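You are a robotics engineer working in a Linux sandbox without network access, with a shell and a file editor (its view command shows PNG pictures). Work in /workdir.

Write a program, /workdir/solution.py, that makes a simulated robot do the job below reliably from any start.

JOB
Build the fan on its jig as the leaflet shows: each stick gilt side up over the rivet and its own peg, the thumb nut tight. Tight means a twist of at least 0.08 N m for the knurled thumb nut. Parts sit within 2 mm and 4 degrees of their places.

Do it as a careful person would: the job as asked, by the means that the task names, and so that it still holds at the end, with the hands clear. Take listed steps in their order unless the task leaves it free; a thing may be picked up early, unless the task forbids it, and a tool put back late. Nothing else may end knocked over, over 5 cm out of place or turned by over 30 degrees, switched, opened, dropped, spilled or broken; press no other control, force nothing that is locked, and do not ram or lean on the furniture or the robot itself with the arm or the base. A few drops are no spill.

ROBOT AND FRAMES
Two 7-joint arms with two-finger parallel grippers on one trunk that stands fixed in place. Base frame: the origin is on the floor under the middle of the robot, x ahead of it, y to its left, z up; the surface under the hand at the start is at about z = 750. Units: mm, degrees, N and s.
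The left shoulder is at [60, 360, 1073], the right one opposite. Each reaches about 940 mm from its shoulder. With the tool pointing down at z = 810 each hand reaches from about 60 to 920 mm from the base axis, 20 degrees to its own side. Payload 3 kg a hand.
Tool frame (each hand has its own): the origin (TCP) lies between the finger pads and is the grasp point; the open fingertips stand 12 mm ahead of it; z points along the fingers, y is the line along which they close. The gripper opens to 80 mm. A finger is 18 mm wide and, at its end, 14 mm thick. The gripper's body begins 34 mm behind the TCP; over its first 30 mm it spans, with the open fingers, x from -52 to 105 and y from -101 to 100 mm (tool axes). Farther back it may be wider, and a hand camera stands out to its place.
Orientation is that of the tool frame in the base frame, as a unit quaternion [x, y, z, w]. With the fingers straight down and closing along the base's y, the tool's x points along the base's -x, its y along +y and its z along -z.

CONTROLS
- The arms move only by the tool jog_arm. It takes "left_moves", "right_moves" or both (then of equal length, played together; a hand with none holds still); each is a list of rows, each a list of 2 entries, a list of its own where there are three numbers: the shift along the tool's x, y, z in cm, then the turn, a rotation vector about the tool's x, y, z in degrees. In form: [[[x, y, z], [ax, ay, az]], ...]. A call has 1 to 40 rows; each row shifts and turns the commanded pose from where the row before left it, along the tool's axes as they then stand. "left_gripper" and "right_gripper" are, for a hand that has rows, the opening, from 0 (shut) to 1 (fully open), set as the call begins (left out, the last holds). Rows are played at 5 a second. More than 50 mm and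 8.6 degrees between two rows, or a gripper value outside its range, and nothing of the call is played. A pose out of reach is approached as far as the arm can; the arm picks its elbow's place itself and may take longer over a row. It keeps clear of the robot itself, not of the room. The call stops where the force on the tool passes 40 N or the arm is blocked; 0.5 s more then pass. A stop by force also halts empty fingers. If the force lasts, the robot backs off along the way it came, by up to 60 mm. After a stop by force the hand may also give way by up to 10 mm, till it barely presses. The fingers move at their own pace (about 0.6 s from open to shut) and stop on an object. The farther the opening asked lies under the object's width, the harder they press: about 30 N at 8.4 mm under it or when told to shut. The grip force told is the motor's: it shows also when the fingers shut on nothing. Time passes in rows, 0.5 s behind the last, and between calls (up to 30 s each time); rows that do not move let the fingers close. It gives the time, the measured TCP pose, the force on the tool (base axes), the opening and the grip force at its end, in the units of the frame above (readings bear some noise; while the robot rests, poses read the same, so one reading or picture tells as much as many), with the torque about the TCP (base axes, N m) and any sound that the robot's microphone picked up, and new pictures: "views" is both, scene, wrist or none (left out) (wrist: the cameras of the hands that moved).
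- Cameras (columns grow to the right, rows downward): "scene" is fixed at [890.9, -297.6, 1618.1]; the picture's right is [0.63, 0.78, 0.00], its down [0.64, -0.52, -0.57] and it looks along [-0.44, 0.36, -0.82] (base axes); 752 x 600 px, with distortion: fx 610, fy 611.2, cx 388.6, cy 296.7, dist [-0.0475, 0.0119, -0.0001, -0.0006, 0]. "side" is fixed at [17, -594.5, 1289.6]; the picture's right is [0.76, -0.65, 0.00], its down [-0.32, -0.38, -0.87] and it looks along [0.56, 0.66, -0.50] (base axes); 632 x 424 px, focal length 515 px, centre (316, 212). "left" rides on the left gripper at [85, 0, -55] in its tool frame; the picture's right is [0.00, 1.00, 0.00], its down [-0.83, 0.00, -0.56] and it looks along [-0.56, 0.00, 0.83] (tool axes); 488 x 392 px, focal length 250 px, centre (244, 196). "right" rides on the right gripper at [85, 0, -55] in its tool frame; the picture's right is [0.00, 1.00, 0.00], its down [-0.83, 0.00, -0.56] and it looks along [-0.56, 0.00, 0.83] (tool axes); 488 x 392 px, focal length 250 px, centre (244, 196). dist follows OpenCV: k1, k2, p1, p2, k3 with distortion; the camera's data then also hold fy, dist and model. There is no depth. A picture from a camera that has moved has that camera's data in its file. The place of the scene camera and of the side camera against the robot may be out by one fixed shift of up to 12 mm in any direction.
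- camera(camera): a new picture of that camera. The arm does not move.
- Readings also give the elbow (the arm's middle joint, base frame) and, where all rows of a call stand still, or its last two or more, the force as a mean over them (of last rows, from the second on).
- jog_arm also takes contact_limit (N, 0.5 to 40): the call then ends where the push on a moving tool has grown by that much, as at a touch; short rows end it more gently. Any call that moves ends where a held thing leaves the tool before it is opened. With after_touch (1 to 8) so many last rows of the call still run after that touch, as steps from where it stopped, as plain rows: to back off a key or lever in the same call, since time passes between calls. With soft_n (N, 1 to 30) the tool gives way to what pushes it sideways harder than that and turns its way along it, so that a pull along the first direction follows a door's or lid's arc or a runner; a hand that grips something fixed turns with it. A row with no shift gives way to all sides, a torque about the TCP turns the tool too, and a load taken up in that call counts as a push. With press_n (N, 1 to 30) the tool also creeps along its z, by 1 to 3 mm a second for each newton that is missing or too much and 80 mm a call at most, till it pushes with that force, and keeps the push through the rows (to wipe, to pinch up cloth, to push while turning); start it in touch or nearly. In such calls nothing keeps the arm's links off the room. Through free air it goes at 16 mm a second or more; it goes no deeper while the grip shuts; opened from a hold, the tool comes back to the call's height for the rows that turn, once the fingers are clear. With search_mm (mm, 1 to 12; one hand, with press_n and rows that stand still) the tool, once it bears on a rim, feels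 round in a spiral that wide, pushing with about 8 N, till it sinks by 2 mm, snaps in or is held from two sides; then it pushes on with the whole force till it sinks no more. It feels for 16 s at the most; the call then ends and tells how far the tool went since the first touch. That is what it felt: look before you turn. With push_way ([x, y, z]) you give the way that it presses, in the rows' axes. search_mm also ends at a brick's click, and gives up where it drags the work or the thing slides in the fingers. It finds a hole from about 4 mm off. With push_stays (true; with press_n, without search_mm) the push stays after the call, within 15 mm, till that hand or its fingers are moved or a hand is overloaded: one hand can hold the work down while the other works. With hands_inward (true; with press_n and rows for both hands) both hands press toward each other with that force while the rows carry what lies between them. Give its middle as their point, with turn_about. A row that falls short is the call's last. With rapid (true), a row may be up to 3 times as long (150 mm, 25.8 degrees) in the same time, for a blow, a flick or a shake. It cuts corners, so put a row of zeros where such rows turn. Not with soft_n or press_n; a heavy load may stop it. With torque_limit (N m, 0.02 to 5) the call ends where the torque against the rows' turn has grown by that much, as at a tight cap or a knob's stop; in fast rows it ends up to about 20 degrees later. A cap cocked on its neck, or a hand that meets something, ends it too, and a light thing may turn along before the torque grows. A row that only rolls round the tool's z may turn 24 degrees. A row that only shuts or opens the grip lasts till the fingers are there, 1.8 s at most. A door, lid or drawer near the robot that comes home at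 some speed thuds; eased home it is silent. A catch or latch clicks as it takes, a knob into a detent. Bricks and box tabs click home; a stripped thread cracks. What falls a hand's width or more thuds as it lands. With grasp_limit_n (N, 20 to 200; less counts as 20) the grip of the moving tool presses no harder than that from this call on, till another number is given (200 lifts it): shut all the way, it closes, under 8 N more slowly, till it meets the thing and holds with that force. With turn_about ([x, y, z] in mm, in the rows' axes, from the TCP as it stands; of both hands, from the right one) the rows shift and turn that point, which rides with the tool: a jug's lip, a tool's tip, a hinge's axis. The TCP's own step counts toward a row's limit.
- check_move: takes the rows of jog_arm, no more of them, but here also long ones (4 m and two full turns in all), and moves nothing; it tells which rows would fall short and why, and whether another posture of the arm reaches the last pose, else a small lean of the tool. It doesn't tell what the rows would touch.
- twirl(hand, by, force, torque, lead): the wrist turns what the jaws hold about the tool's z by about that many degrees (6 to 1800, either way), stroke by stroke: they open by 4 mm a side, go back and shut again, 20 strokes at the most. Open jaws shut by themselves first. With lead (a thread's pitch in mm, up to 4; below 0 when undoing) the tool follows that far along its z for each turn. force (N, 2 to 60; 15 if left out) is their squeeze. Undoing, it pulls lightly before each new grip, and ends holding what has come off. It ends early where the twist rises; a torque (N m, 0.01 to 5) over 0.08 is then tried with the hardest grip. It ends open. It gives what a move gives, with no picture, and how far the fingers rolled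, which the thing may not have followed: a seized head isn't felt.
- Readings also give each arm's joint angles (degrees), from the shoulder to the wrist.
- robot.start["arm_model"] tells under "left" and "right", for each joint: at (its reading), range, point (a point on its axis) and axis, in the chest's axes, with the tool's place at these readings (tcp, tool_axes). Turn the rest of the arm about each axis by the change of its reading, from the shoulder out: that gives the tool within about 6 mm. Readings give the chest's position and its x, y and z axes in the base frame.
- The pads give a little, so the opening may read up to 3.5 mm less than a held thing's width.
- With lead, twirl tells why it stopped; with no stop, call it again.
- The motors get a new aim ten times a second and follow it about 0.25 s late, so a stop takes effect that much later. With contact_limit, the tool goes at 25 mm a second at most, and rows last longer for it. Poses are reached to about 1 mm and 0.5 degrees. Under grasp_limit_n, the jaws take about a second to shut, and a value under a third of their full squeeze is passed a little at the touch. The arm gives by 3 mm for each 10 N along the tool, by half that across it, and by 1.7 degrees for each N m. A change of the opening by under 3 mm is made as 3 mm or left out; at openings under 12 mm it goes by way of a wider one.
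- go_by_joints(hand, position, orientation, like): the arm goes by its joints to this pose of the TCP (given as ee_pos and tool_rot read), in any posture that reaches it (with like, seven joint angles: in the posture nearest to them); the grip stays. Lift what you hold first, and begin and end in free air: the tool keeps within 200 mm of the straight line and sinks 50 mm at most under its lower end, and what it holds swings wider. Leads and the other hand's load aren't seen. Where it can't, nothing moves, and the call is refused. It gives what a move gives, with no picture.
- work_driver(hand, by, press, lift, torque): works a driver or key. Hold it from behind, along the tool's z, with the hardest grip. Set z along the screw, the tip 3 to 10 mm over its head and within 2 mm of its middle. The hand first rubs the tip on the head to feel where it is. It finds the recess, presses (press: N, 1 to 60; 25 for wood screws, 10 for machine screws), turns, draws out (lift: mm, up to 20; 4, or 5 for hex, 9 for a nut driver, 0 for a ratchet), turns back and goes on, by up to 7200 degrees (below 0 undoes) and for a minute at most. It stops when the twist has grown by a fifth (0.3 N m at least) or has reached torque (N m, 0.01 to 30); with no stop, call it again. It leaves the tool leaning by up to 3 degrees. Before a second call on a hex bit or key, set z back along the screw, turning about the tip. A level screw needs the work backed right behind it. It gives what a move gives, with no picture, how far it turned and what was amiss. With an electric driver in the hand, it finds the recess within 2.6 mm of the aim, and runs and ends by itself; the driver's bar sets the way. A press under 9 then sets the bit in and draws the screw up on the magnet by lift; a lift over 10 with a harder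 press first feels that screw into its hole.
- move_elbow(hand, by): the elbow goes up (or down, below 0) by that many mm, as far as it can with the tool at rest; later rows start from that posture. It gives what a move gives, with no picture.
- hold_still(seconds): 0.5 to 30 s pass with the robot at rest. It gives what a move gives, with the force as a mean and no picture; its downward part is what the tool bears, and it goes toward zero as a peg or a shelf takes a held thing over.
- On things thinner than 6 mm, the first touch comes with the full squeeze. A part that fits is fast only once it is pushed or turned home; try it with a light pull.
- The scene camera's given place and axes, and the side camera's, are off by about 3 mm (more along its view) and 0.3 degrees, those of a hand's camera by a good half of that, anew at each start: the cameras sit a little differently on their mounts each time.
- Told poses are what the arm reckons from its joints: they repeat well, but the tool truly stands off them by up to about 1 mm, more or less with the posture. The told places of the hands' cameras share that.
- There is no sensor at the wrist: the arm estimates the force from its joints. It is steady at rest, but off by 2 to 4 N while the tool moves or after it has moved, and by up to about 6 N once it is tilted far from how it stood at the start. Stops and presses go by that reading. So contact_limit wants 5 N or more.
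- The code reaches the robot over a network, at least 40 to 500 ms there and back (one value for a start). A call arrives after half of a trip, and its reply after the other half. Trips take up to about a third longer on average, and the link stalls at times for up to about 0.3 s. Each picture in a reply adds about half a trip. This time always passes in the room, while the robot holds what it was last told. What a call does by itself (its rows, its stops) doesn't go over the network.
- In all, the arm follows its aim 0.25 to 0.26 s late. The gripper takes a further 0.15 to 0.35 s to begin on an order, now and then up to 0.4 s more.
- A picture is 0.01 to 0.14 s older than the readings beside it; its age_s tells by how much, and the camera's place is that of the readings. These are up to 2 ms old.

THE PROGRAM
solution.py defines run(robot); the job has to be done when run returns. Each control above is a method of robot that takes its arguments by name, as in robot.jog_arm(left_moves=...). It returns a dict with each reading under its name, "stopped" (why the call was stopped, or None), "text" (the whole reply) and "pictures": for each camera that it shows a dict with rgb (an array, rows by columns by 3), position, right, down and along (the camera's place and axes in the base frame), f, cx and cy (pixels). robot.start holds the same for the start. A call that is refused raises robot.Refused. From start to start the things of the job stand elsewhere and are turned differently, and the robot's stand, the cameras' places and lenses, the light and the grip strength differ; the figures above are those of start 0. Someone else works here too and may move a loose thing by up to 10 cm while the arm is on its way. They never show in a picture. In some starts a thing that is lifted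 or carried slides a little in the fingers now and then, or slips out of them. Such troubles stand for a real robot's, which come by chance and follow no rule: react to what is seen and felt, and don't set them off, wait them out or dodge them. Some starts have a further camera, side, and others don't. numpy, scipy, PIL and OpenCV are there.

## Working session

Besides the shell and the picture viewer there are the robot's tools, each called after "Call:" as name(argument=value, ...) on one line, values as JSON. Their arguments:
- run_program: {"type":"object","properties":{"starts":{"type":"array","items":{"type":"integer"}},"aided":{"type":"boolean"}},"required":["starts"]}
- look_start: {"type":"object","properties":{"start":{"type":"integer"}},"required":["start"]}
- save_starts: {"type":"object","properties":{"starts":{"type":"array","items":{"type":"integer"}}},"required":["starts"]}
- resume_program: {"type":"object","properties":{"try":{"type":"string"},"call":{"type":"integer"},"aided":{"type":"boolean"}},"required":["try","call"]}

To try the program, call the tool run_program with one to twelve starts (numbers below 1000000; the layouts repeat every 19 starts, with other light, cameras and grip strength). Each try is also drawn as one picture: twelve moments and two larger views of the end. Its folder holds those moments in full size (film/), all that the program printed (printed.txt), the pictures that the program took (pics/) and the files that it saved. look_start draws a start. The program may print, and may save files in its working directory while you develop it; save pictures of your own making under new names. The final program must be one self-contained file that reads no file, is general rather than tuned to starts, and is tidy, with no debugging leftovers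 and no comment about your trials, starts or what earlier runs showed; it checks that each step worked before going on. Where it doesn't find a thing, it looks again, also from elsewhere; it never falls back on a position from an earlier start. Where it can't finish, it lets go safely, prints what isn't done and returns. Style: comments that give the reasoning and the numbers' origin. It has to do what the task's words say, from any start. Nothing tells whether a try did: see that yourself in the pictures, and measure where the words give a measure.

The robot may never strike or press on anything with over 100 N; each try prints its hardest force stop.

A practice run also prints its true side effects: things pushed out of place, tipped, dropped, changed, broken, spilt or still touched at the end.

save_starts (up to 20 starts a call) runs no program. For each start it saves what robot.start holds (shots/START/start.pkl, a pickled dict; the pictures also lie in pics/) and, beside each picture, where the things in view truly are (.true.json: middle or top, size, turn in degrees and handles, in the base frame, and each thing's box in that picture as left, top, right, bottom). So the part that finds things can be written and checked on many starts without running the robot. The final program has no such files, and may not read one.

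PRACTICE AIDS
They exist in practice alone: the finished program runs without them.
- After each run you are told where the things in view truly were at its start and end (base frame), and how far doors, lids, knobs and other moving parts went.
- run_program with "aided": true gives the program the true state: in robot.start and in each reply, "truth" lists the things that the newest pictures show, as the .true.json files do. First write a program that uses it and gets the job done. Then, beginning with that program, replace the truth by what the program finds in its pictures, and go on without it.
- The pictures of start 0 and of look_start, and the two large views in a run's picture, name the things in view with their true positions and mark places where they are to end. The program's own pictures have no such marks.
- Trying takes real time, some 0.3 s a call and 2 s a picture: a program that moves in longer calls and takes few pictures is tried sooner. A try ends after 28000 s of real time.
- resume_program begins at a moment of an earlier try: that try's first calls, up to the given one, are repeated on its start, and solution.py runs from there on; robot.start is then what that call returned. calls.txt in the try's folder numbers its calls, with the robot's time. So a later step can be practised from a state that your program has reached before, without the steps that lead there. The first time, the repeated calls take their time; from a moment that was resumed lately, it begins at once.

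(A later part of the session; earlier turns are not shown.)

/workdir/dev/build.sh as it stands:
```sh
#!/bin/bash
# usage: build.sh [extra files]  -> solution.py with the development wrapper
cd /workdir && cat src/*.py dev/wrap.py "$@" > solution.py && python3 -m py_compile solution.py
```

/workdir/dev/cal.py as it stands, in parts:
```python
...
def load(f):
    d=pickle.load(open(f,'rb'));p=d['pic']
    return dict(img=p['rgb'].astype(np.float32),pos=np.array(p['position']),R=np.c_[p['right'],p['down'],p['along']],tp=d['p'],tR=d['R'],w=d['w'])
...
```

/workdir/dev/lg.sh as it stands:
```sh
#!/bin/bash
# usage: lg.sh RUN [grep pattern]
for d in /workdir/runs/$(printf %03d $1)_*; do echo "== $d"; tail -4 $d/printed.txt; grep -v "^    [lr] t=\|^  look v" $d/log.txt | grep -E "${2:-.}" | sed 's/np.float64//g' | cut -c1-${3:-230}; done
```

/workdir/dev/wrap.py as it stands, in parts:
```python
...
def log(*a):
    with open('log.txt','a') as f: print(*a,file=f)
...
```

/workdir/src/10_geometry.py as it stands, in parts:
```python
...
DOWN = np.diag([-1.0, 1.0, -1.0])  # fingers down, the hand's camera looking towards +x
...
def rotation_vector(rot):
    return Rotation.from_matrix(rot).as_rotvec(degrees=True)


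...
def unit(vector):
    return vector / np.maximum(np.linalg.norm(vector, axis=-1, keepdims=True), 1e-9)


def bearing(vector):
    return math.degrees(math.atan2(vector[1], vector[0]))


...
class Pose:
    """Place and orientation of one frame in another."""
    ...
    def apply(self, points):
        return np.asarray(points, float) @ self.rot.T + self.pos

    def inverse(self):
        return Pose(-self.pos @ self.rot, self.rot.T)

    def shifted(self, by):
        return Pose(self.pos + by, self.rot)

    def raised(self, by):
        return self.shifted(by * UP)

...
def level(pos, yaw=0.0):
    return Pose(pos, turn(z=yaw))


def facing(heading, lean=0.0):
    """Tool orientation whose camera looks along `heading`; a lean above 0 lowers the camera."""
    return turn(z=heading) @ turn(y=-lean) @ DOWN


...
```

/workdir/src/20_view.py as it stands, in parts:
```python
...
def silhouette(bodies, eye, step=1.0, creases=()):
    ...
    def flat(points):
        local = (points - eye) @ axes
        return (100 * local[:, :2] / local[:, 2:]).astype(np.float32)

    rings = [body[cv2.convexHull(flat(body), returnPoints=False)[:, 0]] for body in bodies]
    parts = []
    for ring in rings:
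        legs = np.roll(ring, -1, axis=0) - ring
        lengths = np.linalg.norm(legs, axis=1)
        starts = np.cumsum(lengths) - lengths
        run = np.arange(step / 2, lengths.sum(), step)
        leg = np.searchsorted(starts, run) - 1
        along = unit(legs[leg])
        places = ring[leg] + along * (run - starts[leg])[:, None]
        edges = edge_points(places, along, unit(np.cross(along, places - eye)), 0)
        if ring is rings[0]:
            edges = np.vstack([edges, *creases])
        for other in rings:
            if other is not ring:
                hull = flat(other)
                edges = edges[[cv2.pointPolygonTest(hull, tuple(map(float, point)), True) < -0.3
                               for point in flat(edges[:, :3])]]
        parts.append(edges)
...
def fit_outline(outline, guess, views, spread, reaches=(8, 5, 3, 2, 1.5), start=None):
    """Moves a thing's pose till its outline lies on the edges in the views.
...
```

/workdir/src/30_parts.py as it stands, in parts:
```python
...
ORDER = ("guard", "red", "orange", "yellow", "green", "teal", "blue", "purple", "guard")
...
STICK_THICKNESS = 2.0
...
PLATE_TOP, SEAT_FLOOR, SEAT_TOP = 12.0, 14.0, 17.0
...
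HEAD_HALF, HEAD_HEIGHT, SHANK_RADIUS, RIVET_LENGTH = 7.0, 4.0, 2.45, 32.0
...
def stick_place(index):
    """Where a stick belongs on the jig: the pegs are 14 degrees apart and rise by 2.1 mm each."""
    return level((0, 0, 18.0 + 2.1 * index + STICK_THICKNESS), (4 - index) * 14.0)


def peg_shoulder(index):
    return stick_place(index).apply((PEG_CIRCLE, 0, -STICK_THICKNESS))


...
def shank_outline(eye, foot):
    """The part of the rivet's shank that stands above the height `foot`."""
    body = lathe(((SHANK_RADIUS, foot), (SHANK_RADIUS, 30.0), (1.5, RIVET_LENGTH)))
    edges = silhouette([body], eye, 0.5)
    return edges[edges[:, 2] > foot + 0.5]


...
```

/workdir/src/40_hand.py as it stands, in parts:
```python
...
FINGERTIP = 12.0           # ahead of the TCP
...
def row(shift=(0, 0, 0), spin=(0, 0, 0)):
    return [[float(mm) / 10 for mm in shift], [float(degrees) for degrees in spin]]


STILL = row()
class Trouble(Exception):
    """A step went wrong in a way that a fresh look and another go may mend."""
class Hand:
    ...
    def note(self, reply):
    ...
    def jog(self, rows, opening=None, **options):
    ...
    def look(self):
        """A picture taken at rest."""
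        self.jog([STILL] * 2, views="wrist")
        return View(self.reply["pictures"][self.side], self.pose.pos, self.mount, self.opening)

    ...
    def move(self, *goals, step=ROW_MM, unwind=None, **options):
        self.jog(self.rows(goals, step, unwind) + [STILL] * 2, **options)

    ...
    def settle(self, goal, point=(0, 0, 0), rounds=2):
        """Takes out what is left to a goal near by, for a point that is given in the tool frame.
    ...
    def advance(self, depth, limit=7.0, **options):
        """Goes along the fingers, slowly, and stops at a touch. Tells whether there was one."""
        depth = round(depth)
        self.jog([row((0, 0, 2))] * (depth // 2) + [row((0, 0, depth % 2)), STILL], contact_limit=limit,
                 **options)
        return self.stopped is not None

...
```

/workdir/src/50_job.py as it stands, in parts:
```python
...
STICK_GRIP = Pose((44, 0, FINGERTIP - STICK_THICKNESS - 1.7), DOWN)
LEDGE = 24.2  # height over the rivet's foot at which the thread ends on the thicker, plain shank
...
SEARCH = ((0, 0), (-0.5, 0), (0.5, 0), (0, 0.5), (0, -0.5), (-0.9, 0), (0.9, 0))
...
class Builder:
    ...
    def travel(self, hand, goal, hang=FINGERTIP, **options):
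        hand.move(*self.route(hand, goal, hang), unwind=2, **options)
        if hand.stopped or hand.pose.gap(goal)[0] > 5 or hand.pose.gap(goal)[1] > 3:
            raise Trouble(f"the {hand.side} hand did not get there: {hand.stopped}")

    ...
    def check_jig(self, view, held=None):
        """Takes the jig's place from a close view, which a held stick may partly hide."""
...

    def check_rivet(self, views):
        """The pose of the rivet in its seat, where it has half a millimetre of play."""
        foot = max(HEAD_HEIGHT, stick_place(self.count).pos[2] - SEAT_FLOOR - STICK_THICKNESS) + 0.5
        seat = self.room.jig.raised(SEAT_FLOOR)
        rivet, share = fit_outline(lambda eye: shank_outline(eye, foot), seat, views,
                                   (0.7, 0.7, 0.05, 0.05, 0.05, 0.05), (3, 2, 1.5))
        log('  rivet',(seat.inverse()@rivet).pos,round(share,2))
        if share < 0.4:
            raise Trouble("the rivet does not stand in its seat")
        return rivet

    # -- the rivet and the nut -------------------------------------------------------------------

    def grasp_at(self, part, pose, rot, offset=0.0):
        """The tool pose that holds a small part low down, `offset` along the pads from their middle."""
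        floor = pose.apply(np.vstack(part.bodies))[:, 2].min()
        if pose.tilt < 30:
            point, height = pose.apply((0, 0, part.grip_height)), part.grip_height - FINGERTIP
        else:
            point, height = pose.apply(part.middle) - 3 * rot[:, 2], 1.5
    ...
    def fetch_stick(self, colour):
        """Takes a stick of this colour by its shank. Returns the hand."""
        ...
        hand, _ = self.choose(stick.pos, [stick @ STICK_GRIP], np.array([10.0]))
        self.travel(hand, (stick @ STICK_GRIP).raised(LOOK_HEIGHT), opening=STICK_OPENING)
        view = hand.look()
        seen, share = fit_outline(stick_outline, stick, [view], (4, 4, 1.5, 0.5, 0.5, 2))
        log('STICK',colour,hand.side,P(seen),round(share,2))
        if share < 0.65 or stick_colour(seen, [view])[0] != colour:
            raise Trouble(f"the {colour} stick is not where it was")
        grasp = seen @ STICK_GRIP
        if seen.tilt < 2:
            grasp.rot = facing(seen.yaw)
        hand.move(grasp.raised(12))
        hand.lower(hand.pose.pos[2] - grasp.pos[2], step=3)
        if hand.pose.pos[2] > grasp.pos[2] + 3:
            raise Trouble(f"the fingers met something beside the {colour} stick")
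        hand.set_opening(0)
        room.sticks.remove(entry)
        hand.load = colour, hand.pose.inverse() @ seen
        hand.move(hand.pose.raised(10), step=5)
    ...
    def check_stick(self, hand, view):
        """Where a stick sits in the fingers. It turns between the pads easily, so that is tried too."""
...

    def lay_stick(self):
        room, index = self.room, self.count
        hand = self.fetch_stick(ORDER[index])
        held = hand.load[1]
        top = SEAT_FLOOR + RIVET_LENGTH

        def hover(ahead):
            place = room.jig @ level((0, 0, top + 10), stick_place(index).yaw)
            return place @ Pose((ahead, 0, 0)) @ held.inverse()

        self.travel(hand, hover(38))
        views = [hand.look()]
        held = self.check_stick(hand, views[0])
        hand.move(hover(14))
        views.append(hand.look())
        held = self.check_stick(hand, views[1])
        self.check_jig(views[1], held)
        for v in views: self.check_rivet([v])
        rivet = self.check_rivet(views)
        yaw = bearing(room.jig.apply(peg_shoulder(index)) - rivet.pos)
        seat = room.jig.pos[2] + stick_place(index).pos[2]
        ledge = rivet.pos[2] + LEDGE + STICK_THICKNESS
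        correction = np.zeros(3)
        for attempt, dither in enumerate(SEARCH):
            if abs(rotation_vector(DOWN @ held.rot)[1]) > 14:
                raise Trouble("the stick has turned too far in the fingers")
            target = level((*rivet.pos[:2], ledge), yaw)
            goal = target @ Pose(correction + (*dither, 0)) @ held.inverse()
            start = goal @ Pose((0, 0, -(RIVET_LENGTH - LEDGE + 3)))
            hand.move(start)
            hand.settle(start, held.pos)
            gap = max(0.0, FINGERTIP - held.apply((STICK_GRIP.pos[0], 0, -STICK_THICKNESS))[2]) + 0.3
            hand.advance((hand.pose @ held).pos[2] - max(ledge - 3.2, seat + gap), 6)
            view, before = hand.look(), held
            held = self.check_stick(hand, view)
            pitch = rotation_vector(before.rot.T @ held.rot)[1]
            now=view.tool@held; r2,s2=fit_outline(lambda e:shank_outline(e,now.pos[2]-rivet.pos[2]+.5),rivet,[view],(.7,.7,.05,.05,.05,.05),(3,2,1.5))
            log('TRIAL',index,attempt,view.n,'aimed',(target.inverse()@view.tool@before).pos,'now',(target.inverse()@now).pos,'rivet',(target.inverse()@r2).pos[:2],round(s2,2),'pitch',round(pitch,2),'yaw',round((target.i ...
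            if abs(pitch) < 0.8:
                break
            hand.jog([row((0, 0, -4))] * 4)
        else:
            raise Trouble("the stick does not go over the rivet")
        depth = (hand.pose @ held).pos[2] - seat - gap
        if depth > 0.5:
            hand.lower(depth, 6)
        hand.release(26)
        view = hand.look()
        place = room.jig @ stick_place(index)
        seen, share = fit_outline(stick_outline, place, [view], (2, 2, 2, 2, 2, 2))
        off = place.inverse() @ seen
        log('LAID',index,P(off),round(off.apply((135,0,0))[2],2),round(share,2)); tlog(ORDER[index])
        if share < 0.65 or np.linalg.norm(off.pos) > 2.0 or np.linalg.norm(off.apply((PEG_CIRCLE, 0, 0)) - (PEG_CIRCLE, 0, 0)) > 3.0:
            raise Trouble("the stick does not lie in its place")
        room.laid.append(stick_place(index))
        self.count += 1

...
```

View /tmp/m.png

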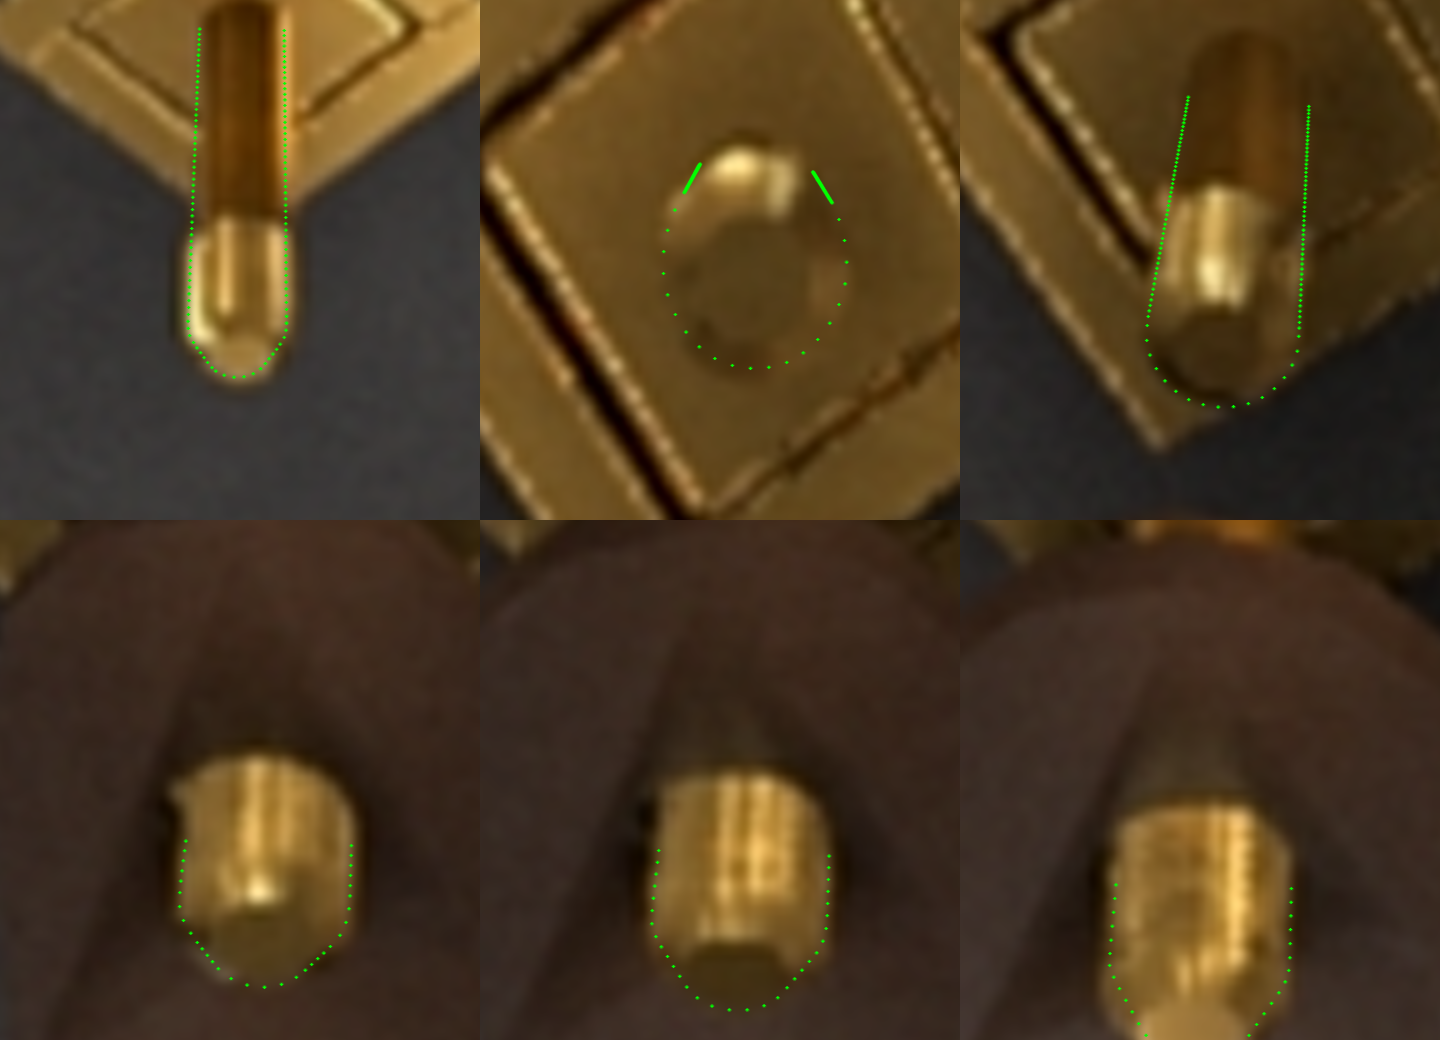

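```bash
cd /workdir; python3 - <<'E'
import re
p='src/20_view.py'; s=open(p).read()
old='''        lengths = np.linalg.norm(legs, axis=1)
        starts = np.cumsum(lengths) - lengths
        run = np.arange(step / 2, lengths.sum(), step)
        leg = np.searchsorted(starts, run) - 1
        along = unit(legs[leg])
        places = ring[leg] + along * (run - starts[leg])[:, None]
'''
new='''        lengths = np.linalg.norm(np.cross(legs, sight), axis=1)  # as they are seen
        starts = np.cumsum(lengths) - lengths
        run = np.arange(step / 2, lengths.sum(), step)
        leg = np.searchsorted(starts, run) - 1
        along = unit(legs[leg])
        places = ring[leg] + legs[leg] * ((run - starts[leg]) / lengths[leg])[:, None]
'''
assert old in s; open(p,'w').write(s.replace(old,new))

p='src/50_job.py'; s=open(p).read()
a=s.index('    def check_rivet(self, views):'); b=s.index('    # -- the rivet and the nut')
s=s[:a]+'''    def check_rivet(self, views):
        """The pose of the rivet in its seat, where it has half a millimetre of play.

        A slanting view fixes it only across the line of sight, so two are needed, from two sides.
        """
        foot = max(HEAD_HEIGHT, stick_place(self.count).pos[2] - SEAT_FLOOR - STICK_THICKNESS) + 0.5
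        seat = self.room.jig.raised(SEAT_FLOOR)
        rivet, share = fit_outline(lambda eye: shank_outline(eye, foot), seat, views,
                                   (0.7, 0.7, 0.7, 0.05, 0.05, 0.05), (3, 2, 1.5))
        log('  rivet',len(views),(seat.inverse()@rivet).pos,round(share,2))
        if share < 0.4:
            raise Trouble("the rivet does not stand in its seat")
        return rivet

'''+s[b:]
s=s.replace('''        if seen.tilt < 2:
            grasp.rot''','''        if seen.tilt < 3.5:
            grasp.rot''')
a=s.index('    def lay_stick(self):'); b=s.index('        depth = (hand.pose @ held).pos[2] - seat - gap')
s=s[:a]+'''    def lay_stick(self):
        room, index = self.room, self.count
        hand = self.fetch_stick(ORDER[index])
        held = hand.load[1]

        def hover(ahead, aside):
            place = room.jig @ level((0, 0, SEAT_FLOOR + RIVET_LENGTH + 10), stick_place(index).yaw)
            return place @ Pose((ahead, aside, 0)) @ held.inverse()

        self.travel(hand, hover(36, 30))
        views = [hand.look()]
        held = self.check_stick(hand, views[0])
        hand.move(hover(14, 0))
        views.append(hand.look())
        held = self.check_stick(hand, views[1])
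        self.check_jig(views[1], held)
        for v in views: self.check_rivet([v])
        rivet = self.check_rivet(views)
        seat = room.jig.pos[2] + stick_place(index).pos[2]
        ledge = room.jig.pos[2] + SEAT_FLOOR + LEDGE + STICK_THICKNESS

        def over_rivet(height, dither=(0, 0)):
            yaw = bearing(room.jig.apply(peg_shoulder(index)) - rivet.pos)
            return level((*rivet.pos[:2], ledge + height), yaw) @ Pose((*dither, 0)) @ held.inverse()

        start = over_rivet(1.2) @ Pose((0, 0, -10))
        hand.move(start)
        hand.settle(start, held.pos, rounds=1)
        hand.advance(10, 6)
        first=rivet
        for attempt, dither in enumerate(SEARCH):
            if abs(rotation_vector(DOWN @ held.rot)[1]) > 14:
                raise Trouble("the stick has turned too far in the fingers")
            for _ in range(4):
                view = hand.look()
                held = self.check_stick(hand, view)
                now=view.tool@held
                r2,s2=fit_outline(lambda e:shank_outline(e,now.pos[2]-rivet.pos[2]+.5),rivet,[view],(.7,.7,.05,.05,.05,.05),(3,2,1.5))
                T=level((*first.pos[:2],ledge),(over_rivet(0)@held).yaw).inverse()
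                log('  THRU',view.n,'hole',(T@now).pos,'rivet',(T@r2).pos[:2],round(s2,2),'yaw',round((T@now).yaw,2),'tilt',round(now.tilt,2))
                if s2>0.6: rivet=(rivet.shifted(((r2.pos-rivet.pos)@now.rot[:,1])*now.rot[:,1]) if attempt==0 else r2)
                miss = (over_rivet(1.2, dither) @ held).inverse() @ now
                if np.hypot(*miss.pos[:2]) < 0.25 and abs(miss.pos[2]) < 0.7 and abs(miss.yaw) < 0.5:
                    break
                hand.settle(over_rivet(1.2, dither), held.pos, rounds=1)
            gap = max(0.0, FINGERTIP - held.apply((STICK_GRIP.pos[0], 0, -STICK_THICKNESS))[2]) + 0.3
            pre=hand.pose@held
            hand.advance((hand.pose @ held).pos[2] - max(ledge - 1.8, seat + gap), 6)
            view, before = hand.look(), held
            held = self.check_stick(hand, view)
            pitch = rotation_vector(before.rot.T @ held.rot)[1]
            now=view.tool@held; r2,s2=fit_outline(lambda e:shank_outline(e,now.pos[2]-rivet.pos[2]+.5),rivet,[view],(.7,.7,.05,.05,.05,.05),(3,2,1.5))
            log('TRIAL',index,attempt,view.n,'pre',(T@pre).pos,'aimed',(T@view.tool@before).pos,'now',(T@now).pos,'rivet',(T@r2).pos[:2],round(s2,2),'pitch',round(pitch,2),'yaw',round((T@now).yaw,2))
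            if pitch < 0.7:
                break
            hand.jog([row((0, 0, -round(ledge + 1.2 - now.pos[2])))])
            hand.move(over_rivet(1.2))
        else:
            raise Trouble("the stick does not go over the rivet")
'''+s[b:]
open(p,'w').write(s)
E
dev/build.sh
```

```text
(no output)
```

Call:
run_program(starts=[41,42], aided=true)

```text
start 41: the program crashed; ended at 213 s after 125 calls; force stops 0; side effects: fan stick1 is still touched; picture: runs/022_start41/film.png
truly, at the start (base frame, mm): fan jig middle [493.0, 50.0, 780.0], turned -90.0 degrees; fan rivet middle [350.0, 96.0, 775.0], turned -46.0 degrees; fan guard stick middle [373.0, 347.0, 770.0], turned 90.0 degrees; red fan stick middle [538.0, -246.0, 770.0], turned -90.0 degrees; orange fan stick middle [503.0, 347.0, 770.0], turned 90.0 degrees; yellow fan stick middle [343.0, -246.0, 770.0], turned -90.0 degrees; green fan stick middle [603.0, -246.0, 770.0], turned -90.0 degrees; teal fan stick middle [438.0, 347.0, 770.0], turned 90.0 degrees; blue fan stick middle [408.0, -246.0, 770.0], turned -90.0 degrees; purple fan stick middle [568.0, 347.0, 770.0], turned 90.0 degrees; fan guard stick middle [473.0, -246.0, 770.0], turned -90.0 degrees; knurled thumb nut middle [321.0, 207.0, 766.0], turned 154.0 degrees; fan leaflet middle [782.0, 14.0, 883.0], turned -93.0 degrees; fan kit board middle [468.0, 50.0, 759.0], turned -90.0 degrees
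truly, at the end (base frame, mm): fan jig middle [493.0, 50.0, 780.0], turned -90.0 degrees; fan rivet middle [415.0, 51.0, 790.0], turned 0.0 degrees; fan guard stick middle [459.0, 118.0, 780.0], turned 56.0 degrees; red fan stick middle [477.0, 107.0, 800.0], turned 42.0 degrees; orange fan stick middle [503.0, 347.0, 770.0], turned 90.0 degrees; yellow fan stick middle [343.0, -246.0, 770.0], turned -90.0 degrees; green fan stick middle [603.0, -246.0, 770.0], turned -90.0 degrees; teal fan stick middle [438.0, 347.0, 770.0], turned 90.0 degrees; blue fan stick middle [408.0, -246.0, 770.0], turned -90.0 degrees; purple fan stick middle [568.0, 347.0, 770.0], turned 90.0 degrees; fan guard stick middle [473.0, -246.0, 770.0], turned -90.0 degrees; knurled thumb nut middle [321.0, 207.0, 766.0], turned 154.0 degrees; fan kit board middle [468.0, 50.0, 759.0], turned -90.0 degrees; fan leaflet middle [782.0, 14.0, 883.0], turned -93.0 degrees
Traceback (most recent call last):
  File "solution.py", line 1433, in run
    Builder(robot).build()
    ~~~~~~~~~~~~~~~~~~~~^^
  File "solution.py", line 1425, in build
    self.lay_stick()
    ~~~~~~~~~~~~~~^^
  File "solution.py", line 1340, in lay_stick
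    raise Trouble("the stick has turned too far in the fingers")
<run_path>.Trouble: the stick has turned too far in the fingers

start 42: the program crashed; ended at 149 s after 87 calls; force stops 0; side effects: none; picture: runs/022_start42/film.png
truly, at the start (base frame, mm): fan jig middle [493.0, 100.0, 780.0], turned -90.0 degrees; fan rivet middle [294.0, 210.0, 775.0], turned 16.0 degrees; fan guard stick middle [373.0, 397.0, 770.0], turned 90.0 degrees; red fan stick middle [538.0, -196.0, 770.0], turned -90.0 degrees; orange fan stick middle [503.0, 397.0, 770.0], turned 90.0 degrees; yellow fan stick middle [343.0, -196.0, 770.0], turned -90.0 degrees; green fan stick middle [603.0, -196.0, 770.0], turned -90.0 degrees; teal fan stick middle [438.0, 397.0, 770.0], turned 90.0 degrees; blue fan stick middle [408.0, -196.0, 770.0], turned -90.0 degrees; purple fan stick middle [568.0, 397.0, 770.0], turned 90.0 degrees; fan guard stick middle [473.0, -196.0, 770.0], turned -90.0 degrees; knurled thumb nut middle [308.0, 252.0, 766.0], turned 75.0 degrees; fan leaflet middle [792.0, 51.0, 883.0], turned -94.0 degrees; fan kit board middle [468.0, 100.0, 759.0], turned -90.0 degrees
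truly, at the end (base frame, mm): fan jig middle [493.0, 100.0, 780.0], turned -90.0 degrees; fan rivet middle [413.0, 101.0, 789.0], turned 0.0 degrees; fan guard stick middle [459.0, 168.0, 779.0], turned 56.0 degrees; red fan stick middle [524.0, -196.0, 770.0], turned -91.0 degrees; orange fan stick middle [503.0, 397.0, 770.0], turned 90.0 degrees; yellow fan stick middle [343.0, -196.0, 770.0], turned -90.0 degrees; green fan stick middle [603.0, -196.0, 770.0], turned -90.0 degrees; teal fan stick middle [438.0, 397.0, 770.0], turned 90.0 degrees; blue fan stick middle [408.0, -196.0, 770.0], turned -90.0 degrees; purple fan stick middle [568.0, 397.0, 770.0], turned 90.0 degrees; fan guard stick middle [473.0, -196.0, 770.0], turned -90.0 degrees; knurled thumb nut middle [308.0, 252.0, 766.0], turned 75.0 degrees; fan kit board middle [468.0, 100.0, 759.0], turned -90.0 degrees; fan leaflet middle [792.0, 51.0, 883.0], turned -94.0 degrees; label roll middle [270.0, 870.0, 925.0], turned 90.0 degrees
Traceback (most recent call last):
  File "solution.py", line 1433, in run
    Builder(robot).build()
    ~~~~~~~~~~~~~~~~~~~~^^
  File "solution.py", line 1425, in build
    self.lay_stick()
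    ~~~~~~~~~~~~~~^^
  File "solution.py", line 1317, in lay_stick
    self.travel(hand, hover(36, 30))
    ~~~~~~~~~~~^^^^^^^^^^^^^^^^^^^^^
  File "solution.py", line 1003, in travel
    raise Trouble(f"the {hand.side} hand did not get there: {hand.stopped}")
<run_path>.Trouble: the right hand did not get there: stopped in row 5 (right hand): the held thing left the tool; the commanded pose is now the measured one
```

```bash
cd /workdir; dev/lg.sh 22 'rivet|RIVET|seat|THRU|TRIAL|LAID|STICK|TRUE|jig' 200 | grep -v "^ *File\|raise\|\^\^"; tail -12 runs/022_start42/log.txt | cut -c1-260
```

```text
== /workdir/runs/022_start41
<run_path>.Trouble: the stick has turned too far in the fingers
  recognise [((1.79), 'rivet', 1), ((1.79), 'rivet', 1), ((1.78), 'rivet', 1), ((1.74), 'rivet', 1), ((1.65), 'rivet', 1)]
FOUND rivet (350.20,95.42,758.96) yaw 44.41 tilt 1.05
  TRUE fan rivet [350.0, 96.0, 775.0] -46.0 0 [759.0, 791.0]
  TRUE knurled thumb nut [321.0, 207.0, 766.0] 154.0 0 [759.0, 773.0]
PICK rivet left (350.08,95.92,786.78) yaw 90.00 tilt 180.00 (-90.0, array([ 0.,  0., -0.])) 20.0
  TRUE fan rivet [350.0, 96.0, 775.0] -46.0 0 [759.0, 791.0]
  jig (413.12,49.97,760.42) yaw -0.18 tilt 0.10 0.96
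  seat [-0.62  0.33  1.19] False
  jig (412.99,50.07,760.30) yaw -0.16 tilt 0.10 0.92
RIVET (-0.56,-0.55,-1.60) yaw -0.00 tilt 0.96 1.0
  TRUE fan rivet [413.0, 50.0, 789.0] 0.0 0 [773.0, 805.0]
STICK guard left (372.75,264.70,772.13) yaw 89.76 tilt 4.42 0.95
  jig (413.13,49.89,760.38) yaw -0.25 tilt 0.18 0.93
  rivet 1 [-0.48  0.32  0.53] 0.92
  rivet 1 [-0.08  0.63  0.04] 0.96
  rivet 2 [-0.4   0.31  0.61] 0.93
  THRU 15 hole [0.53 0.16 1.52] rivet [-0.45 -0.19] 0.95 yaw -0.29 tilt 0.25
  THRU 16 hole [-0.41 -0.71  1.64] rivet [-0.58 -0.55] 1.0 yaw 0.06 tilt 0.51
  THRU 17 hole [-0.14 -0.24  1.85] rivet [-0.72 -0.4 ] 1.0 yaw -0.04 tilt 0.37
TRIAL 0 0 18 pre [-0.12 -0.24  1.73] aimed [ 0.16 -0.16 -2.54] now [ 0.14 -0.14 -2.46] rivet [-0.66 -0.29] 0.97 pitch 0.04 yaw -0.05
LAID 0 (0.01,0.21,1.28) yaw 0.01 tilt 0.39 0.37 0.97
  TRUE fan guard stick [459.0, 118.0, 779.0] 56.0 0 [778.0, 780.0]
  TRUE fan guard stick [473.0, -246.0, 770.0] -90.0 0 [769.0, 771.0]
STICK red right (537.62,-164.30,771.20) yaw -90.01 tilt 0.39 1.0
  jig (412.52,49.92,759.44) yaw -0.04 tilt 0.22 0.92
  rivet 1 [0.07 0.74 0.51] 0.79
  rivet 1 [-0.13  0.09  0.57] 0.93
  rivet 2 [ 0.32  0.49 -0.81] 0.79
  THRU 23 hole [-0.38  0.21  0.42] rivet [ 0.52 -0.04] 0.94 yaw -0.17 tilt 0.14
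  THRU 24 hole [ 0.09 -0.33  1.52] rivet [ 0.17 -0.4 ] 0.8 yaw -0.2 tilt 0.06
TRIAL 1 0 25 pre [ 0.11 -0.32  1.45] aimed [ 0.   -0.27 -0.98] now [ 0.   -0.28  0.15] rivet [ 0.21 -0.47] 0.74 pitch 1.66 yaw -0.23
  THRU 26 hole [ 0.11 -0.33  1.44] rivet [ 0.44 -0.44] 0.94 yaw -0.01 tilt 0.69
TRIAL 1 1 27 pre [ 0.12 -0.33  1.42] aimed [ 0.01 -0.58 -1.26] now [-0.07 -0.49  0.33] rivet [ 0.28 -0.44] 0.95 pitch 2.35 yaw 0.38
  THRU 28 hole [ 0.8  -0.34  1.41] rivet [ 1.28 -0.63] 0.88 yaw -0.07 tilt 0.23
  THRU 29 hole [ 2.3  -0.15  2.05] rivet [ 1.28 -0.63] 0.0 yaw -0.45 tilt 0.77
  THRU 30 hole [ 1.35 -1.25  1.4 ] rivet [ 0.95 -1.17] 0.5 yaw 0.22 tilt 0.39
  THRU 31 hole [ 1.98 -0.16  2.03] rivet [ 1.28 -0.63] 0.0 yaw -0.33 tilt 0.26
TRIAL 1 2 32 pre [ 1.55 -0.55  0.07] aimed [ 1.39 -0.74 -1.41] now [ 1.38 -0.76  0.75] rivet [ 1.73 -0.77] 0.56 pitch 3.35 yaw 0.11
  THRU 33 hole [ 1.7  -1.04  0.8 ] rivet [ 0.57 -0.82] 0.72 yaw 0.12 tilt 0.67
  THRU 34 hole [ 0.03 -0.27  1.85] rivet [ 0.56 -0.94] 0.93 yaw 0.21 tilt 0.71
  THRU 35 hole [0.51 0.   1.7 ] rivet [ 1.34 -0.69] 1.0 yaw -0.2 tilt 0.47
  THRU 36 hole [ 2.06 -0.53  1.93] rivet [ 1.22 -0.65] 0.0 yaw -0.11 tilt 1.67
TRIAL 1 3 37 pre [ 1.05 -0.55  1.32] aimed [ 1.15 -0.38 -0.96] now [ 1.22 -0.36  0.48] rivet [ 2.37 -1.2 ] 0.9 pitch 2.4 yaw 0.28
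  THRU 38 hole [1.07 0.16 1.94] rivet [ 1.23 -1.07] 0.62 yaw -0.32 tilt 0.22
  THRU 39 hole [ 1.84 -2.15  1.49] rivet [ 2.06 -0.94] 0.88 yaw 0.15 tilt 0.84
  THRU 40 hole [ 1.81 -1.24  2.08] rivet [ 1.94 -1.16] 0.0 yaw -0.29 tilt 1.03
  THRU 41 hole [ 2.22 -1.92  1.54] rivet [ 1.42 -0.73] 0.65 yaw 0.32 tilt 0.98
TRIAL 1 4 42 pre [ 1.66 -1.14  0.46] aimed [ 1.42 -1.01 -1.25] now [ 1.54 -1.    0.74] rivet [ 1.35 -0.47] 0.74 pitch 3.21 yaw -0.2
== /workdir/runs/022_start42
<run_path>.Trouble: the right hand did not get there: stopped in row 5 (right hand): the held thing left the tool; the commanded pose is now the measured one
  TRUE knurled thumb nut [308.0, 252.0, 766.0] 75.0 0 [759.0, 773.0]
  recognise [((1.82), 'rivet', 1), ((1.8), 'rivet', 1), ((1.76), 'rivet', 0), ((1.75), 'rivet', 0), ((1.69), 'rivet', 0)]
FOUND rivet (293.95,209.52,758.74) yaw 15.66 tilt 0.55
  TRUE fan rivet [294.0, 210.0, 775.0] 16.0 0 [759.0, 791.0]
PICK rivet left (294.12,209.31,786.66) yaw 100.00 tilt 180.00 (-80.00000000000003, array([0., 0., 0.])) 20.0
  TRUE fan rivet [294.0, 210.0, 775.0] 16.0 0 [759.0, 791.0]
  jig (412.84,99.75,759.82) yaw 0.27 tilt 0.05 0.95
  seat [-0.09  0.47  0.99] False
  jig (412.75,99.78,759.56) yaw 0.29 tilt 0.12 0.95
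RIVET (0.06,-0.65,-0.46) yaw -0.00 tilt 1.70 0.89
  TRUE fan rivet [413.0, 100.0, 789.0] 1.0 0 [773.0, 805.0]
STICK guard left (373.10,314.43,772.17) yaw 90.17 tilt 0.44 0.98
  jig (413.23,99.62,759.76) yaw 0.12 tilt 0.14 0.94
  rivet 1 [-0.21  0.39  0.74] 0.96
  rivet 1 [0.22 0.21 0.34] 1.0
  rivet 2 [0.16 0.24 0.08] 0.9
  THRU 15 hole [-0.37  0.1   1.57] rivet [-0.21 -0.03] 0.79 yaw -0.24 tilt 0.43
  THRU 16 hole [ 0.2  -0.01  0.65] rivet [-0.27  0.19] 1.0 yaw 0.22 tilt 0.37
  THRU 17 hole [0.   0.21 1.68] rivet [-0.33  0.2 ] 0.95 yaw 0.18 tilt 0.12
TRIAL 0 0 18 pre [0.   0.24 1.67] aimed [-0.08 -0.22 -1.21] now [ 0.08 -0.14 -0.73] rivet [-0.08  0.02] 0.96 pitch 0.98 yaw 0.11
  THRU 19 hole [-0.21 -0.01  1.79] rivet [-0.13  0.19] 1.0 yaw 0.08 tilt 0.09
  THRU 20 hole [-0.76  0.06  0.68] rivet [-0.33 -0.03] 1.0 yaw -0.15 tilt 0.53
TRIAL 0 1 21 pre [-0.75  0.06  0.65] aimed [-0.92  0.1  -0.5 ] now [-0.87  0.16  0.12] rivet [-0.56  0.08] 0.95 pitch 1.05 yaw -0.27
  THRU 22 hole [0.36 0.17 1.81] rivet [0.05 0.41] 0.94 yaw -0.0 tilt 0.24
  THRU 23 hole [-0.15 -0.33  0.46] rivet [-0.44  0.32] 0.95 yaw 0.25 tilt 0.73
  THRU 24 hole [0.84 0.32 1.63] rivet [0.25 0.2 ] 1.0 yaw 0.23 tilt 0.42
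TRIAL 0 2 25 pre [0.84 0.31 1.63] aimed [0.68 0.35 0.05] now [0.69 0.37 0.35] rivet [0.24 0.26] 1.0 pitch 0.48 yaw 0.22
LAID 0 (0.03,0.10,1.55) yaw 0.23 tilt 0.45 0.51 0.96
  TRUE fan guard stick [459.0, 168.0, 779.0] 56.0 0 [778.0, 780.0]
  TRUE fan guard stick [473.0, -196.0, 770.0] -90.0 0 [769.0, 771.0]
STICK red right (538.03,-115.39,771.75) yaw -90.09 tilt 0.27 1.0
  TRUE fan guard stick [459.0, 168.0, 779.0] 56.0 0 [778.0, 780.0]
  TRUE fan guard stick [473.0, -196.0, 770.0] -90.0 0 [769.0, 771.0]
    l t=133.8 [ 419.5  519.5 1050.8] h -0.1 sw [0.11 0.11] w 26.5 gf 0.1 f [ 2.1 -0.3  0.4] q7 -43.3 
    r t=139.7 [ 537.9 -159.1  828.1] h -90.0 sw [0.   0.16] w 34.3 gf 0.2 f [-0.1 -0.3 -2. ] q7 117.2 
    r t=140.7 [ 537.9 -159.1  828.1] h -90.0 sw [0.   0.16] w 34.3 gf 0.0 f [-0.1 -0.4 -2. ] q7 117.2 
  look v027
STICK red right (538.03,-115.39,771.75) yaw -90.09 tilt 0.27 1.0
    r t=142.0 [ 537.4 -159.2  792.1] h -90.0 sw [0.   0.16] w 34.3 gf 0.1 f [ 0.6 -0.3 -1.9] q7 115.1 
    r t=143.8 [ 537.4 -159.   779.7] h -90.0 sw [0.   0.16] w 34.3 gf 0.0 f [ 0.4 -0.8 -0.5] q7 109.4 
    r t=146.2 [ 537.4 -159.   779.7] h -90.0 sw [0.   0.16] w 13.3 gf 36.3 f [ 0.5 -0.8 -0.6] q7 109.4 
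    r t=147.7 [ 537.6 -159.3  789.4] h -90.0 sw [0.   0.16] w 13.3 gf 35.8 f [ 1.3 -0.9 -1.4] q7 107.0 
    r t=149.2 [ 519.1 -118.   826.5] h -73.7 sw [-0.11 -0.23] w 0.0 gf 26.2 f [ 0.2 -0.4 -0.2] q7 99.4 stopped in row 5 (right hand): the held thing left the tool; the commanded pose is now the measured one
```

```bash
cd /workdir; cat > dev/x8.py <<'E'
def run(robot):
    Hand.note=_note
    for side,y,h in (('left',100,40),('right',0,-30)):
        H=Hand(robot,side)
        H.move(Pose((450,y+H.sign*60,850),facing(h)),unwind=0)
        ref=H.pose
        def rep(tag):
            d=ref.inverse()@H.pose
            log(side[0],tag,d.pos,rotation_vector(d.rot),'hole',d.apply((44,0,8))[:2]-(44,0),H.reply['time_s'],np.array(H.joints) if 'j' in tag else '')
        for k in range(4):
            H.jog([row((0,0,3))]+[STILL]*2); rep('down3')
            H.jog([row((0,0,-3))]+[STILL]*2); rep('up3')
        for k in range(8):
            H.jog([row((0,0,1))]+[STILL]*2); rep('down1')
        for k in range(3):
            H.jog([STILL]*2); rep('still')
        base=H.pose; ref=base
        for dx,dy,dz in [(0,0,0),(0,0,0),(.2,0,0),(.4,0,0),(.6,0,0),(.6,.3,0),(.6,.6,0),(.6,.6,1),(.6,.6,2),(.6,.6,3),(0,0,0)]:
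            g=base@Pose((dx,dy,dz))
            try:
                H.note(robot.go_by_joints(hand=side,position=[float(v) for v in g.pos],orientation=[float(v) for v in Rotation.from_matrix(g.rot).as_quat()],like=list(H.joints)))
                rep(f'j {dx},{dy},{dz}')
            except robot.Refused as e: log('refused',e)
        H.jog([STILL]*2); rep('still')
        H.jog([row((0,0,1))]+[STILL]*2); rep('down1')
        H.move(Pose((420,H.sign*400,1000),facing(0)),unwind=0)
E
dev/build.sh dev/x8.py
```

```text
(no output)
```

Call:
run_program(starts=[41], aided=true)

```text
start 41: the program ran to its end; ended at 82 s after 68 calls; force stops 0; side effects: none; picture: runs/023_start41/film.png
truly, at the start (base frame, mm): fan jig middle [493.0, 50.0, 780.0], turned -90.0 degrees; fan rivet middle [350.0, 96.0, 775.0], turned -46.0 degrees; fan guard stick middle [373.0, 347.0, 770.0], turned 90.0 degrees; red fan stick middle [538.0, -246.0, 770.0], turned -90.0 degrees; orange fan stick middle [503.0, 347.0, 770.0], turned 90.0 degrees; yellow fan stick middle [343.0, -246.0, 770.0], turned -90.0 degrees; green fan stick middle [603.0, -246.0, 770.0], turned -90.0 degrees; teal fan stick middle [438.0, 347.0, 770.0], turned 90.0 degrees; blue fan stick middle [408.0, -246.0, 770.0], turned -90.0 degrees; purple fan stick middle [568.0, 347.0, 770.0], turned 90.0 degrees; fan guard stick middle [473.0, -246.0, 770.0], turned -90.0 degrees; knurled thumb nut middle [321.0, 207.0, 766.0], turned 154.0 degrees; fan leaflet middle [782.0, 14.0, 883.0], turned -93.0 degrees; fan kit board middle [468.0, 50.0, 759.0], turned -90.0 degrees
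truly, at the end (base frame, mm): fan jig middle [493.0, 50.0, 780.0], turned -90.0 degrees; fan rivet middle [350.0, 96.0, 775.0], turned -46.0 degrees; fan guard stick middle [373.0, 347.0, 770.0], turned 90.0 degrees; red fan stick middle [538.0, -246.0, 770.0], turned -90.0 degrees; orange fan stick middle [503.0, 347.0, 770.0], turned 90.0 degrees; yellow fan stick middle [343.0, -246.0, 770.0], turned -90.0 degrees; green fan stick middle [603.0, -246.0, 770.0], turned -90.0 degrees; teal fan stick middle [438.0, 347.0, 770.0], turned 90.0 degrees; blue fan stick middle [408.0, -246.0, 770.0], turned -90.0 degrees; purple fan stick middle [568.0, 347.0, 770.0], turned 90.0 degrees; fan guard stick middle [473.0, -246.0, 770.0], turned -90.0 degrees; knurled thumb nut middle [321.0, 207.0, 766.0], turned 154.0 degrees; fan kit board middle [468.0, 50.0, 759.0], turned -90.0 degrees
```

```bash
cd /workdir; cat runs/023_start41/log.txt | cut -c1-170
```

```text
l down3 [-0.04  0.24  3.2 ] [-0.15  0.07  0.  ] hole [-0.03  0.26] 3.7 
l up3 [-0.41  0.18  0.4 ] [-0.15  0.07  0.  ] hole [-0.4  0.2] 4.9 
l down3 [-0.12  0.18  3.6 ] [-0.15  0.07  0.  ] hole [-0.11  0.2 ] 6.2 
l up3 [-0.14  0.02  0.4 ] [-0.15  0.07  0.  ] hole [-0.13  0.04] 7.5 
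l down3 [-0.33  0.13  3.6 ] [-0.15  0.07  0.  ] hole [-0.32  0.15] 8.7 
l up3 [-0.41  0.18  0.6 ] [-0.15  0.07  0.  ] hole [-0.4  0.2] 10.0 
l down3 [-0.19  0.11  3.  ] [-0.15  0.07  0.  ] hole [-0.18  0.13] 11.3 
l up3 [-0.06  0.08  0.1 ] [-0.15  0.07  0.  ] hole [-0.05  0.1 ] 12.5 
l down1 [-0.27  0.17  0.9 ] [-0.15  0.07  0.  ] hole [-0.26  0.19] 13.8 
l down1 [-0.34  0.12  1.9 ] [-0.15  0.07  0.  ] hole [-0.33  0.14] 15.0 
l down1 [-0.26  0.19  2.8 ] [-0.15  0.07  0.  ] hole [-0.25  0.21] 16.3 
l down1 [-0.13  0.04  3.8 ] [-0.15  0.07  0.  ] hole [-0.12  0.06] 17.6 
l down1 [-0.19  0.13  4.9 ] [-0.15  0.07  0.  ] hole [-0.18  0.15] 18.9 
l down1 [-0.04  0.12  6.1 ] [-0.15  0.07  0.  ] hole [-0.03  0.14] 20.1 
l down1 [-0.24  0.22  7.  ] [-0.15  0.07  0.  ] hole [-0.23  0.24] 21.4 
l down1 [-0.1   0.22  8.4 ] [-0.15  0.07  0.  ] hole [-0.09  0.24] 22.6 
l still [-0.1   0.22  8.3 ] [-0.15  0.07  0.  ] hole [-0.09  0.24] 23.7 
l still [-0.1   0.22  8.4 ] [-0.15  0.07  0.  ] hole [-0.09  0.24] 24.9 
l still [-0.1   0.22  8.4 ] [-0.15  0.07  0.  ] hole [-0.09  0.24] 26.0 
l j 0,0,0 [0. 0. 0.] [0. 0. 0.] hole [ 0. -0.] 26.9 [ 19.4   8.5   7.2 149.5  -2.9  21.7  69.3]
l j 0,0,0 [0. 0. 0.] [0. 0. 0.] hole [ 0. -0.] 27.8 [ 19.4   8.5   7.2 149.5  -2.9  21.7  69.3]
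l j 0.2,0,0 [0. 0. 0.] [0. 0. 0.] hole [ 0. -0.] 28.6 [ 19.4   8.5   7.2 149.5  -2.9  21.7  69.3]
l j 0.4,0,0 [0. 0. 0.] [0. 0. 0.] hole [ 0. -0.] 29.5 [ 19.4   8.5   7.2 149.5  -2.9  21.7  69.3]
l j 0.6,0,0 [ 1.09  0.26 -0.3 ] [0. 0. 0.] hole [1.09 0.26] 30.3 [ 19.5   8.4   7.3 149.6  -2.9  21.7  69.4]
l j 0.6,0.3,0 [ 1.09  0.26 -0.3 ] [0. 0. 0.] hole [1.09 0.26] 31.2 [ 19.5   8.5   7.3 149.6  -2.9  21.7  69.4]
l j 0.6,0.6,0 [ 1.09  0.26 -0.3 ] [0. 0. 0.] hole [1.09 0.26] 32.0 [ 19.5   8.5   7.3 149.6  -2.9  21.7  69.4]
l j 0.6,0.6,1 [0.87 0.21 1.  ] [0. 0. 0.] hole [0.87 0.21] 32.9 [ 19.5   8.6   7.3 149.6  -3.   21.5  69.4]
l j 0.6,0.6,2 [0.75 0.37 1.8 ] [0. 0. 0.] hole [0.75 0.37] 33.7 [ 19.5   8.8   7.2 149.5  -3.1  21.4  69.5]
l j 0.6,0.6,3 [0.88 0.22 3.1 ] [0. 0. 0.] hole [0.88 0.22] 34.6 [ 19.5   9.    7.2 149.5  -3.2  21.2  69.5]
l j 0,0,0 [-0.22 -0.05 -0.1 ] [0. 0. 0.] hole [-0.22 -0.05] 35.5 [ 19.4   8.5   7.2 149.5  -2.9  21.7  69.3]
l still [-0.22 -0.05  0.  ] [0. 0. 0.] hole [-0.22 -0.05] 36.5 
l down1 [ 0.13 -0.15  1.  ] [0. 0. 0.] hole [ 0.13 -0.15] 37.8 
r down3 [-0.73  0.54  3.3 ] [0. 0. 0.] hole [-0.73  0.54] 44.4 
r up3 [-0.69  0.4   0.7 ] [0. 0. 0.] hole [-0.69  0.4 ] 45.7 
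r down3 [-0.59  0.58  3.2 ] [0. 0. 0.] hole [-0.59  0.58] 46.9 
r up3 [-0.85  0.73  0.5 ] [0. 0. 0.] hole [-0.85  0.73] 48.2 
r down3 [-0.68  0.63  3.2 ] [0. 0. 0.] hole [-0.68  0.63] 49.5 
r up3 [-0.81  0.59  0.3 ] [0. 0. 0.] hole [-0.81  0.59] 50.8 
r down3 [-0.81  0.59  3.2 ] [0. 0. 0.] hole [-0.81  0.59] 52.1 
r up3 [-0.68  0.63  0.5 ] [0. 0. 0.] hole [-0.68  0.63] 53.4 
r down1 [-0.64  0.49  1.6 ] [0. 0. 0.] hole [-0.64  0.49] 54.6 
r down1 [-0.76  0.68  2.4 ] [0. 0. 0.] hole [-0.76  0.68] 55.9 
r down1 [-0.81  0.59  3.4 ] [0. 0. 0.] hole [-0.81  0.59] 57.2 
r down1 [-0.81  0.59  4.5 ] [0. 0. 0.] hole [-0.81  0.59] 58.5 
r down1 [-0.6   0.35  5.4 ] [0. 0. 0.] hole [-0.6   0.35] 59.8 
r down1 [-0.63  0.71  6.5 ] [0. 0. 0.] hole [-0.63  0.71] 61.0 
r down1 [-0.9   0.64  7.6 ] [0. 0. 0.] hole [-0.9   0.64] 62.3 
r down1 [-0.85  0.73  8.2 ] [0. 0. 0.] hole [-0.85  0.73] 63.6 
r still [-0.85  0.73  8.1 ] [0. 0. 0.] hole [-0.85  0.73] 64.6 
r still [-0.85  0.73  8.1 ] [0. 0. 0.] hole [-0.85  0.73] 65.7 
r still [-0.85  0.73  8.1 ] [0. 0. 0.] hole [-0.85  0.73] 66.8 
r j 0,0,0 [0. 0. 0.] [0. 0. 0.] hole [-0.  0.] 67.7 [ 23.9  15.4  12.7 138.7  -7.5  26.4  73.2]
r j 0,0,0 [0. 0. 0.] [0. 0. 0.] hole [-0.  0.] 68.5 [ 23.9  15.4  12.7 138.7  -7.5  26.4  73.2]
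r j 0.2,0,0 [0. 0. 0.] [0. 0. 0.] hole [-0.  0.] 69.4 [ 23.9  15.4  12.7 138.7  -7.5  26.4  73.2]
r j 0.4,0,0 [0. 0. 0.] [0. 0. 0.] hole [-0.  0.] 70.2 [ 23.9  15.4  12.7 138.7  -7.5  26.4  73.2]
r j 0.6,0,0 [0. 0. 0.] [0. 0. 0.] hole [-0.  0.] 71.1 [ 23.9  15.4  12.7 138.7  -7.5  26.4  73.2]
r j 0.6,0.3,0 [0.75 0.49 0.1 ] [0. 0. 0.] hole [0.75 0.49] 72.0 [ 24.   15.4  12.7 138.7  -7.5  26.5  73.3]
r j 0.6,0.6,0 [0.75 0.49 0.1 ] [0. 0. 0.] hole [0.75 0.49] 72.9 [ 24.   15.4  12.7 138.7  -7.5  26.5  73.3]
r j 0.6,0.6,1 [0.66 0.54 1.3 ] [0. 0. 0.] hole [0.66 0.54] 73.7 [ 24.1  15.6  12.6 138.7  -7.6  26.3  73.4]
r j 0.6,0.6,2 [0.89 0.53 2.6 ] [0. 0. 0.] hole [0.89 0.53] 74.6 [ 24.1  15.8  12.6 138.6  -7.7  26.2  73.5]
r j 0.6,0.6,3 [0.8  0.58 3.2 ] [0. 0. 0.] hole [0.8  0.58] 75.5 [ 24.1  15.9  12.5 138.6  -7.7  26.1  73.5]
r j 0,0,0 [ 0.09 -0.05  0.3 ] [0. 0. 0.] hole [ 0.09 -0.05] 76.4 [ 24.   15.4  12.7 138.7  -7.5  26.4  73.2]
r still [0.05 0.09 0.3 ] [0. 0. 0.] hole [0.05 0.09] 77.4 
r down1 [0.12 0.4  1.1 ] [0. 0. 0.] hole [0.12 0.4 ] 78.7 
```

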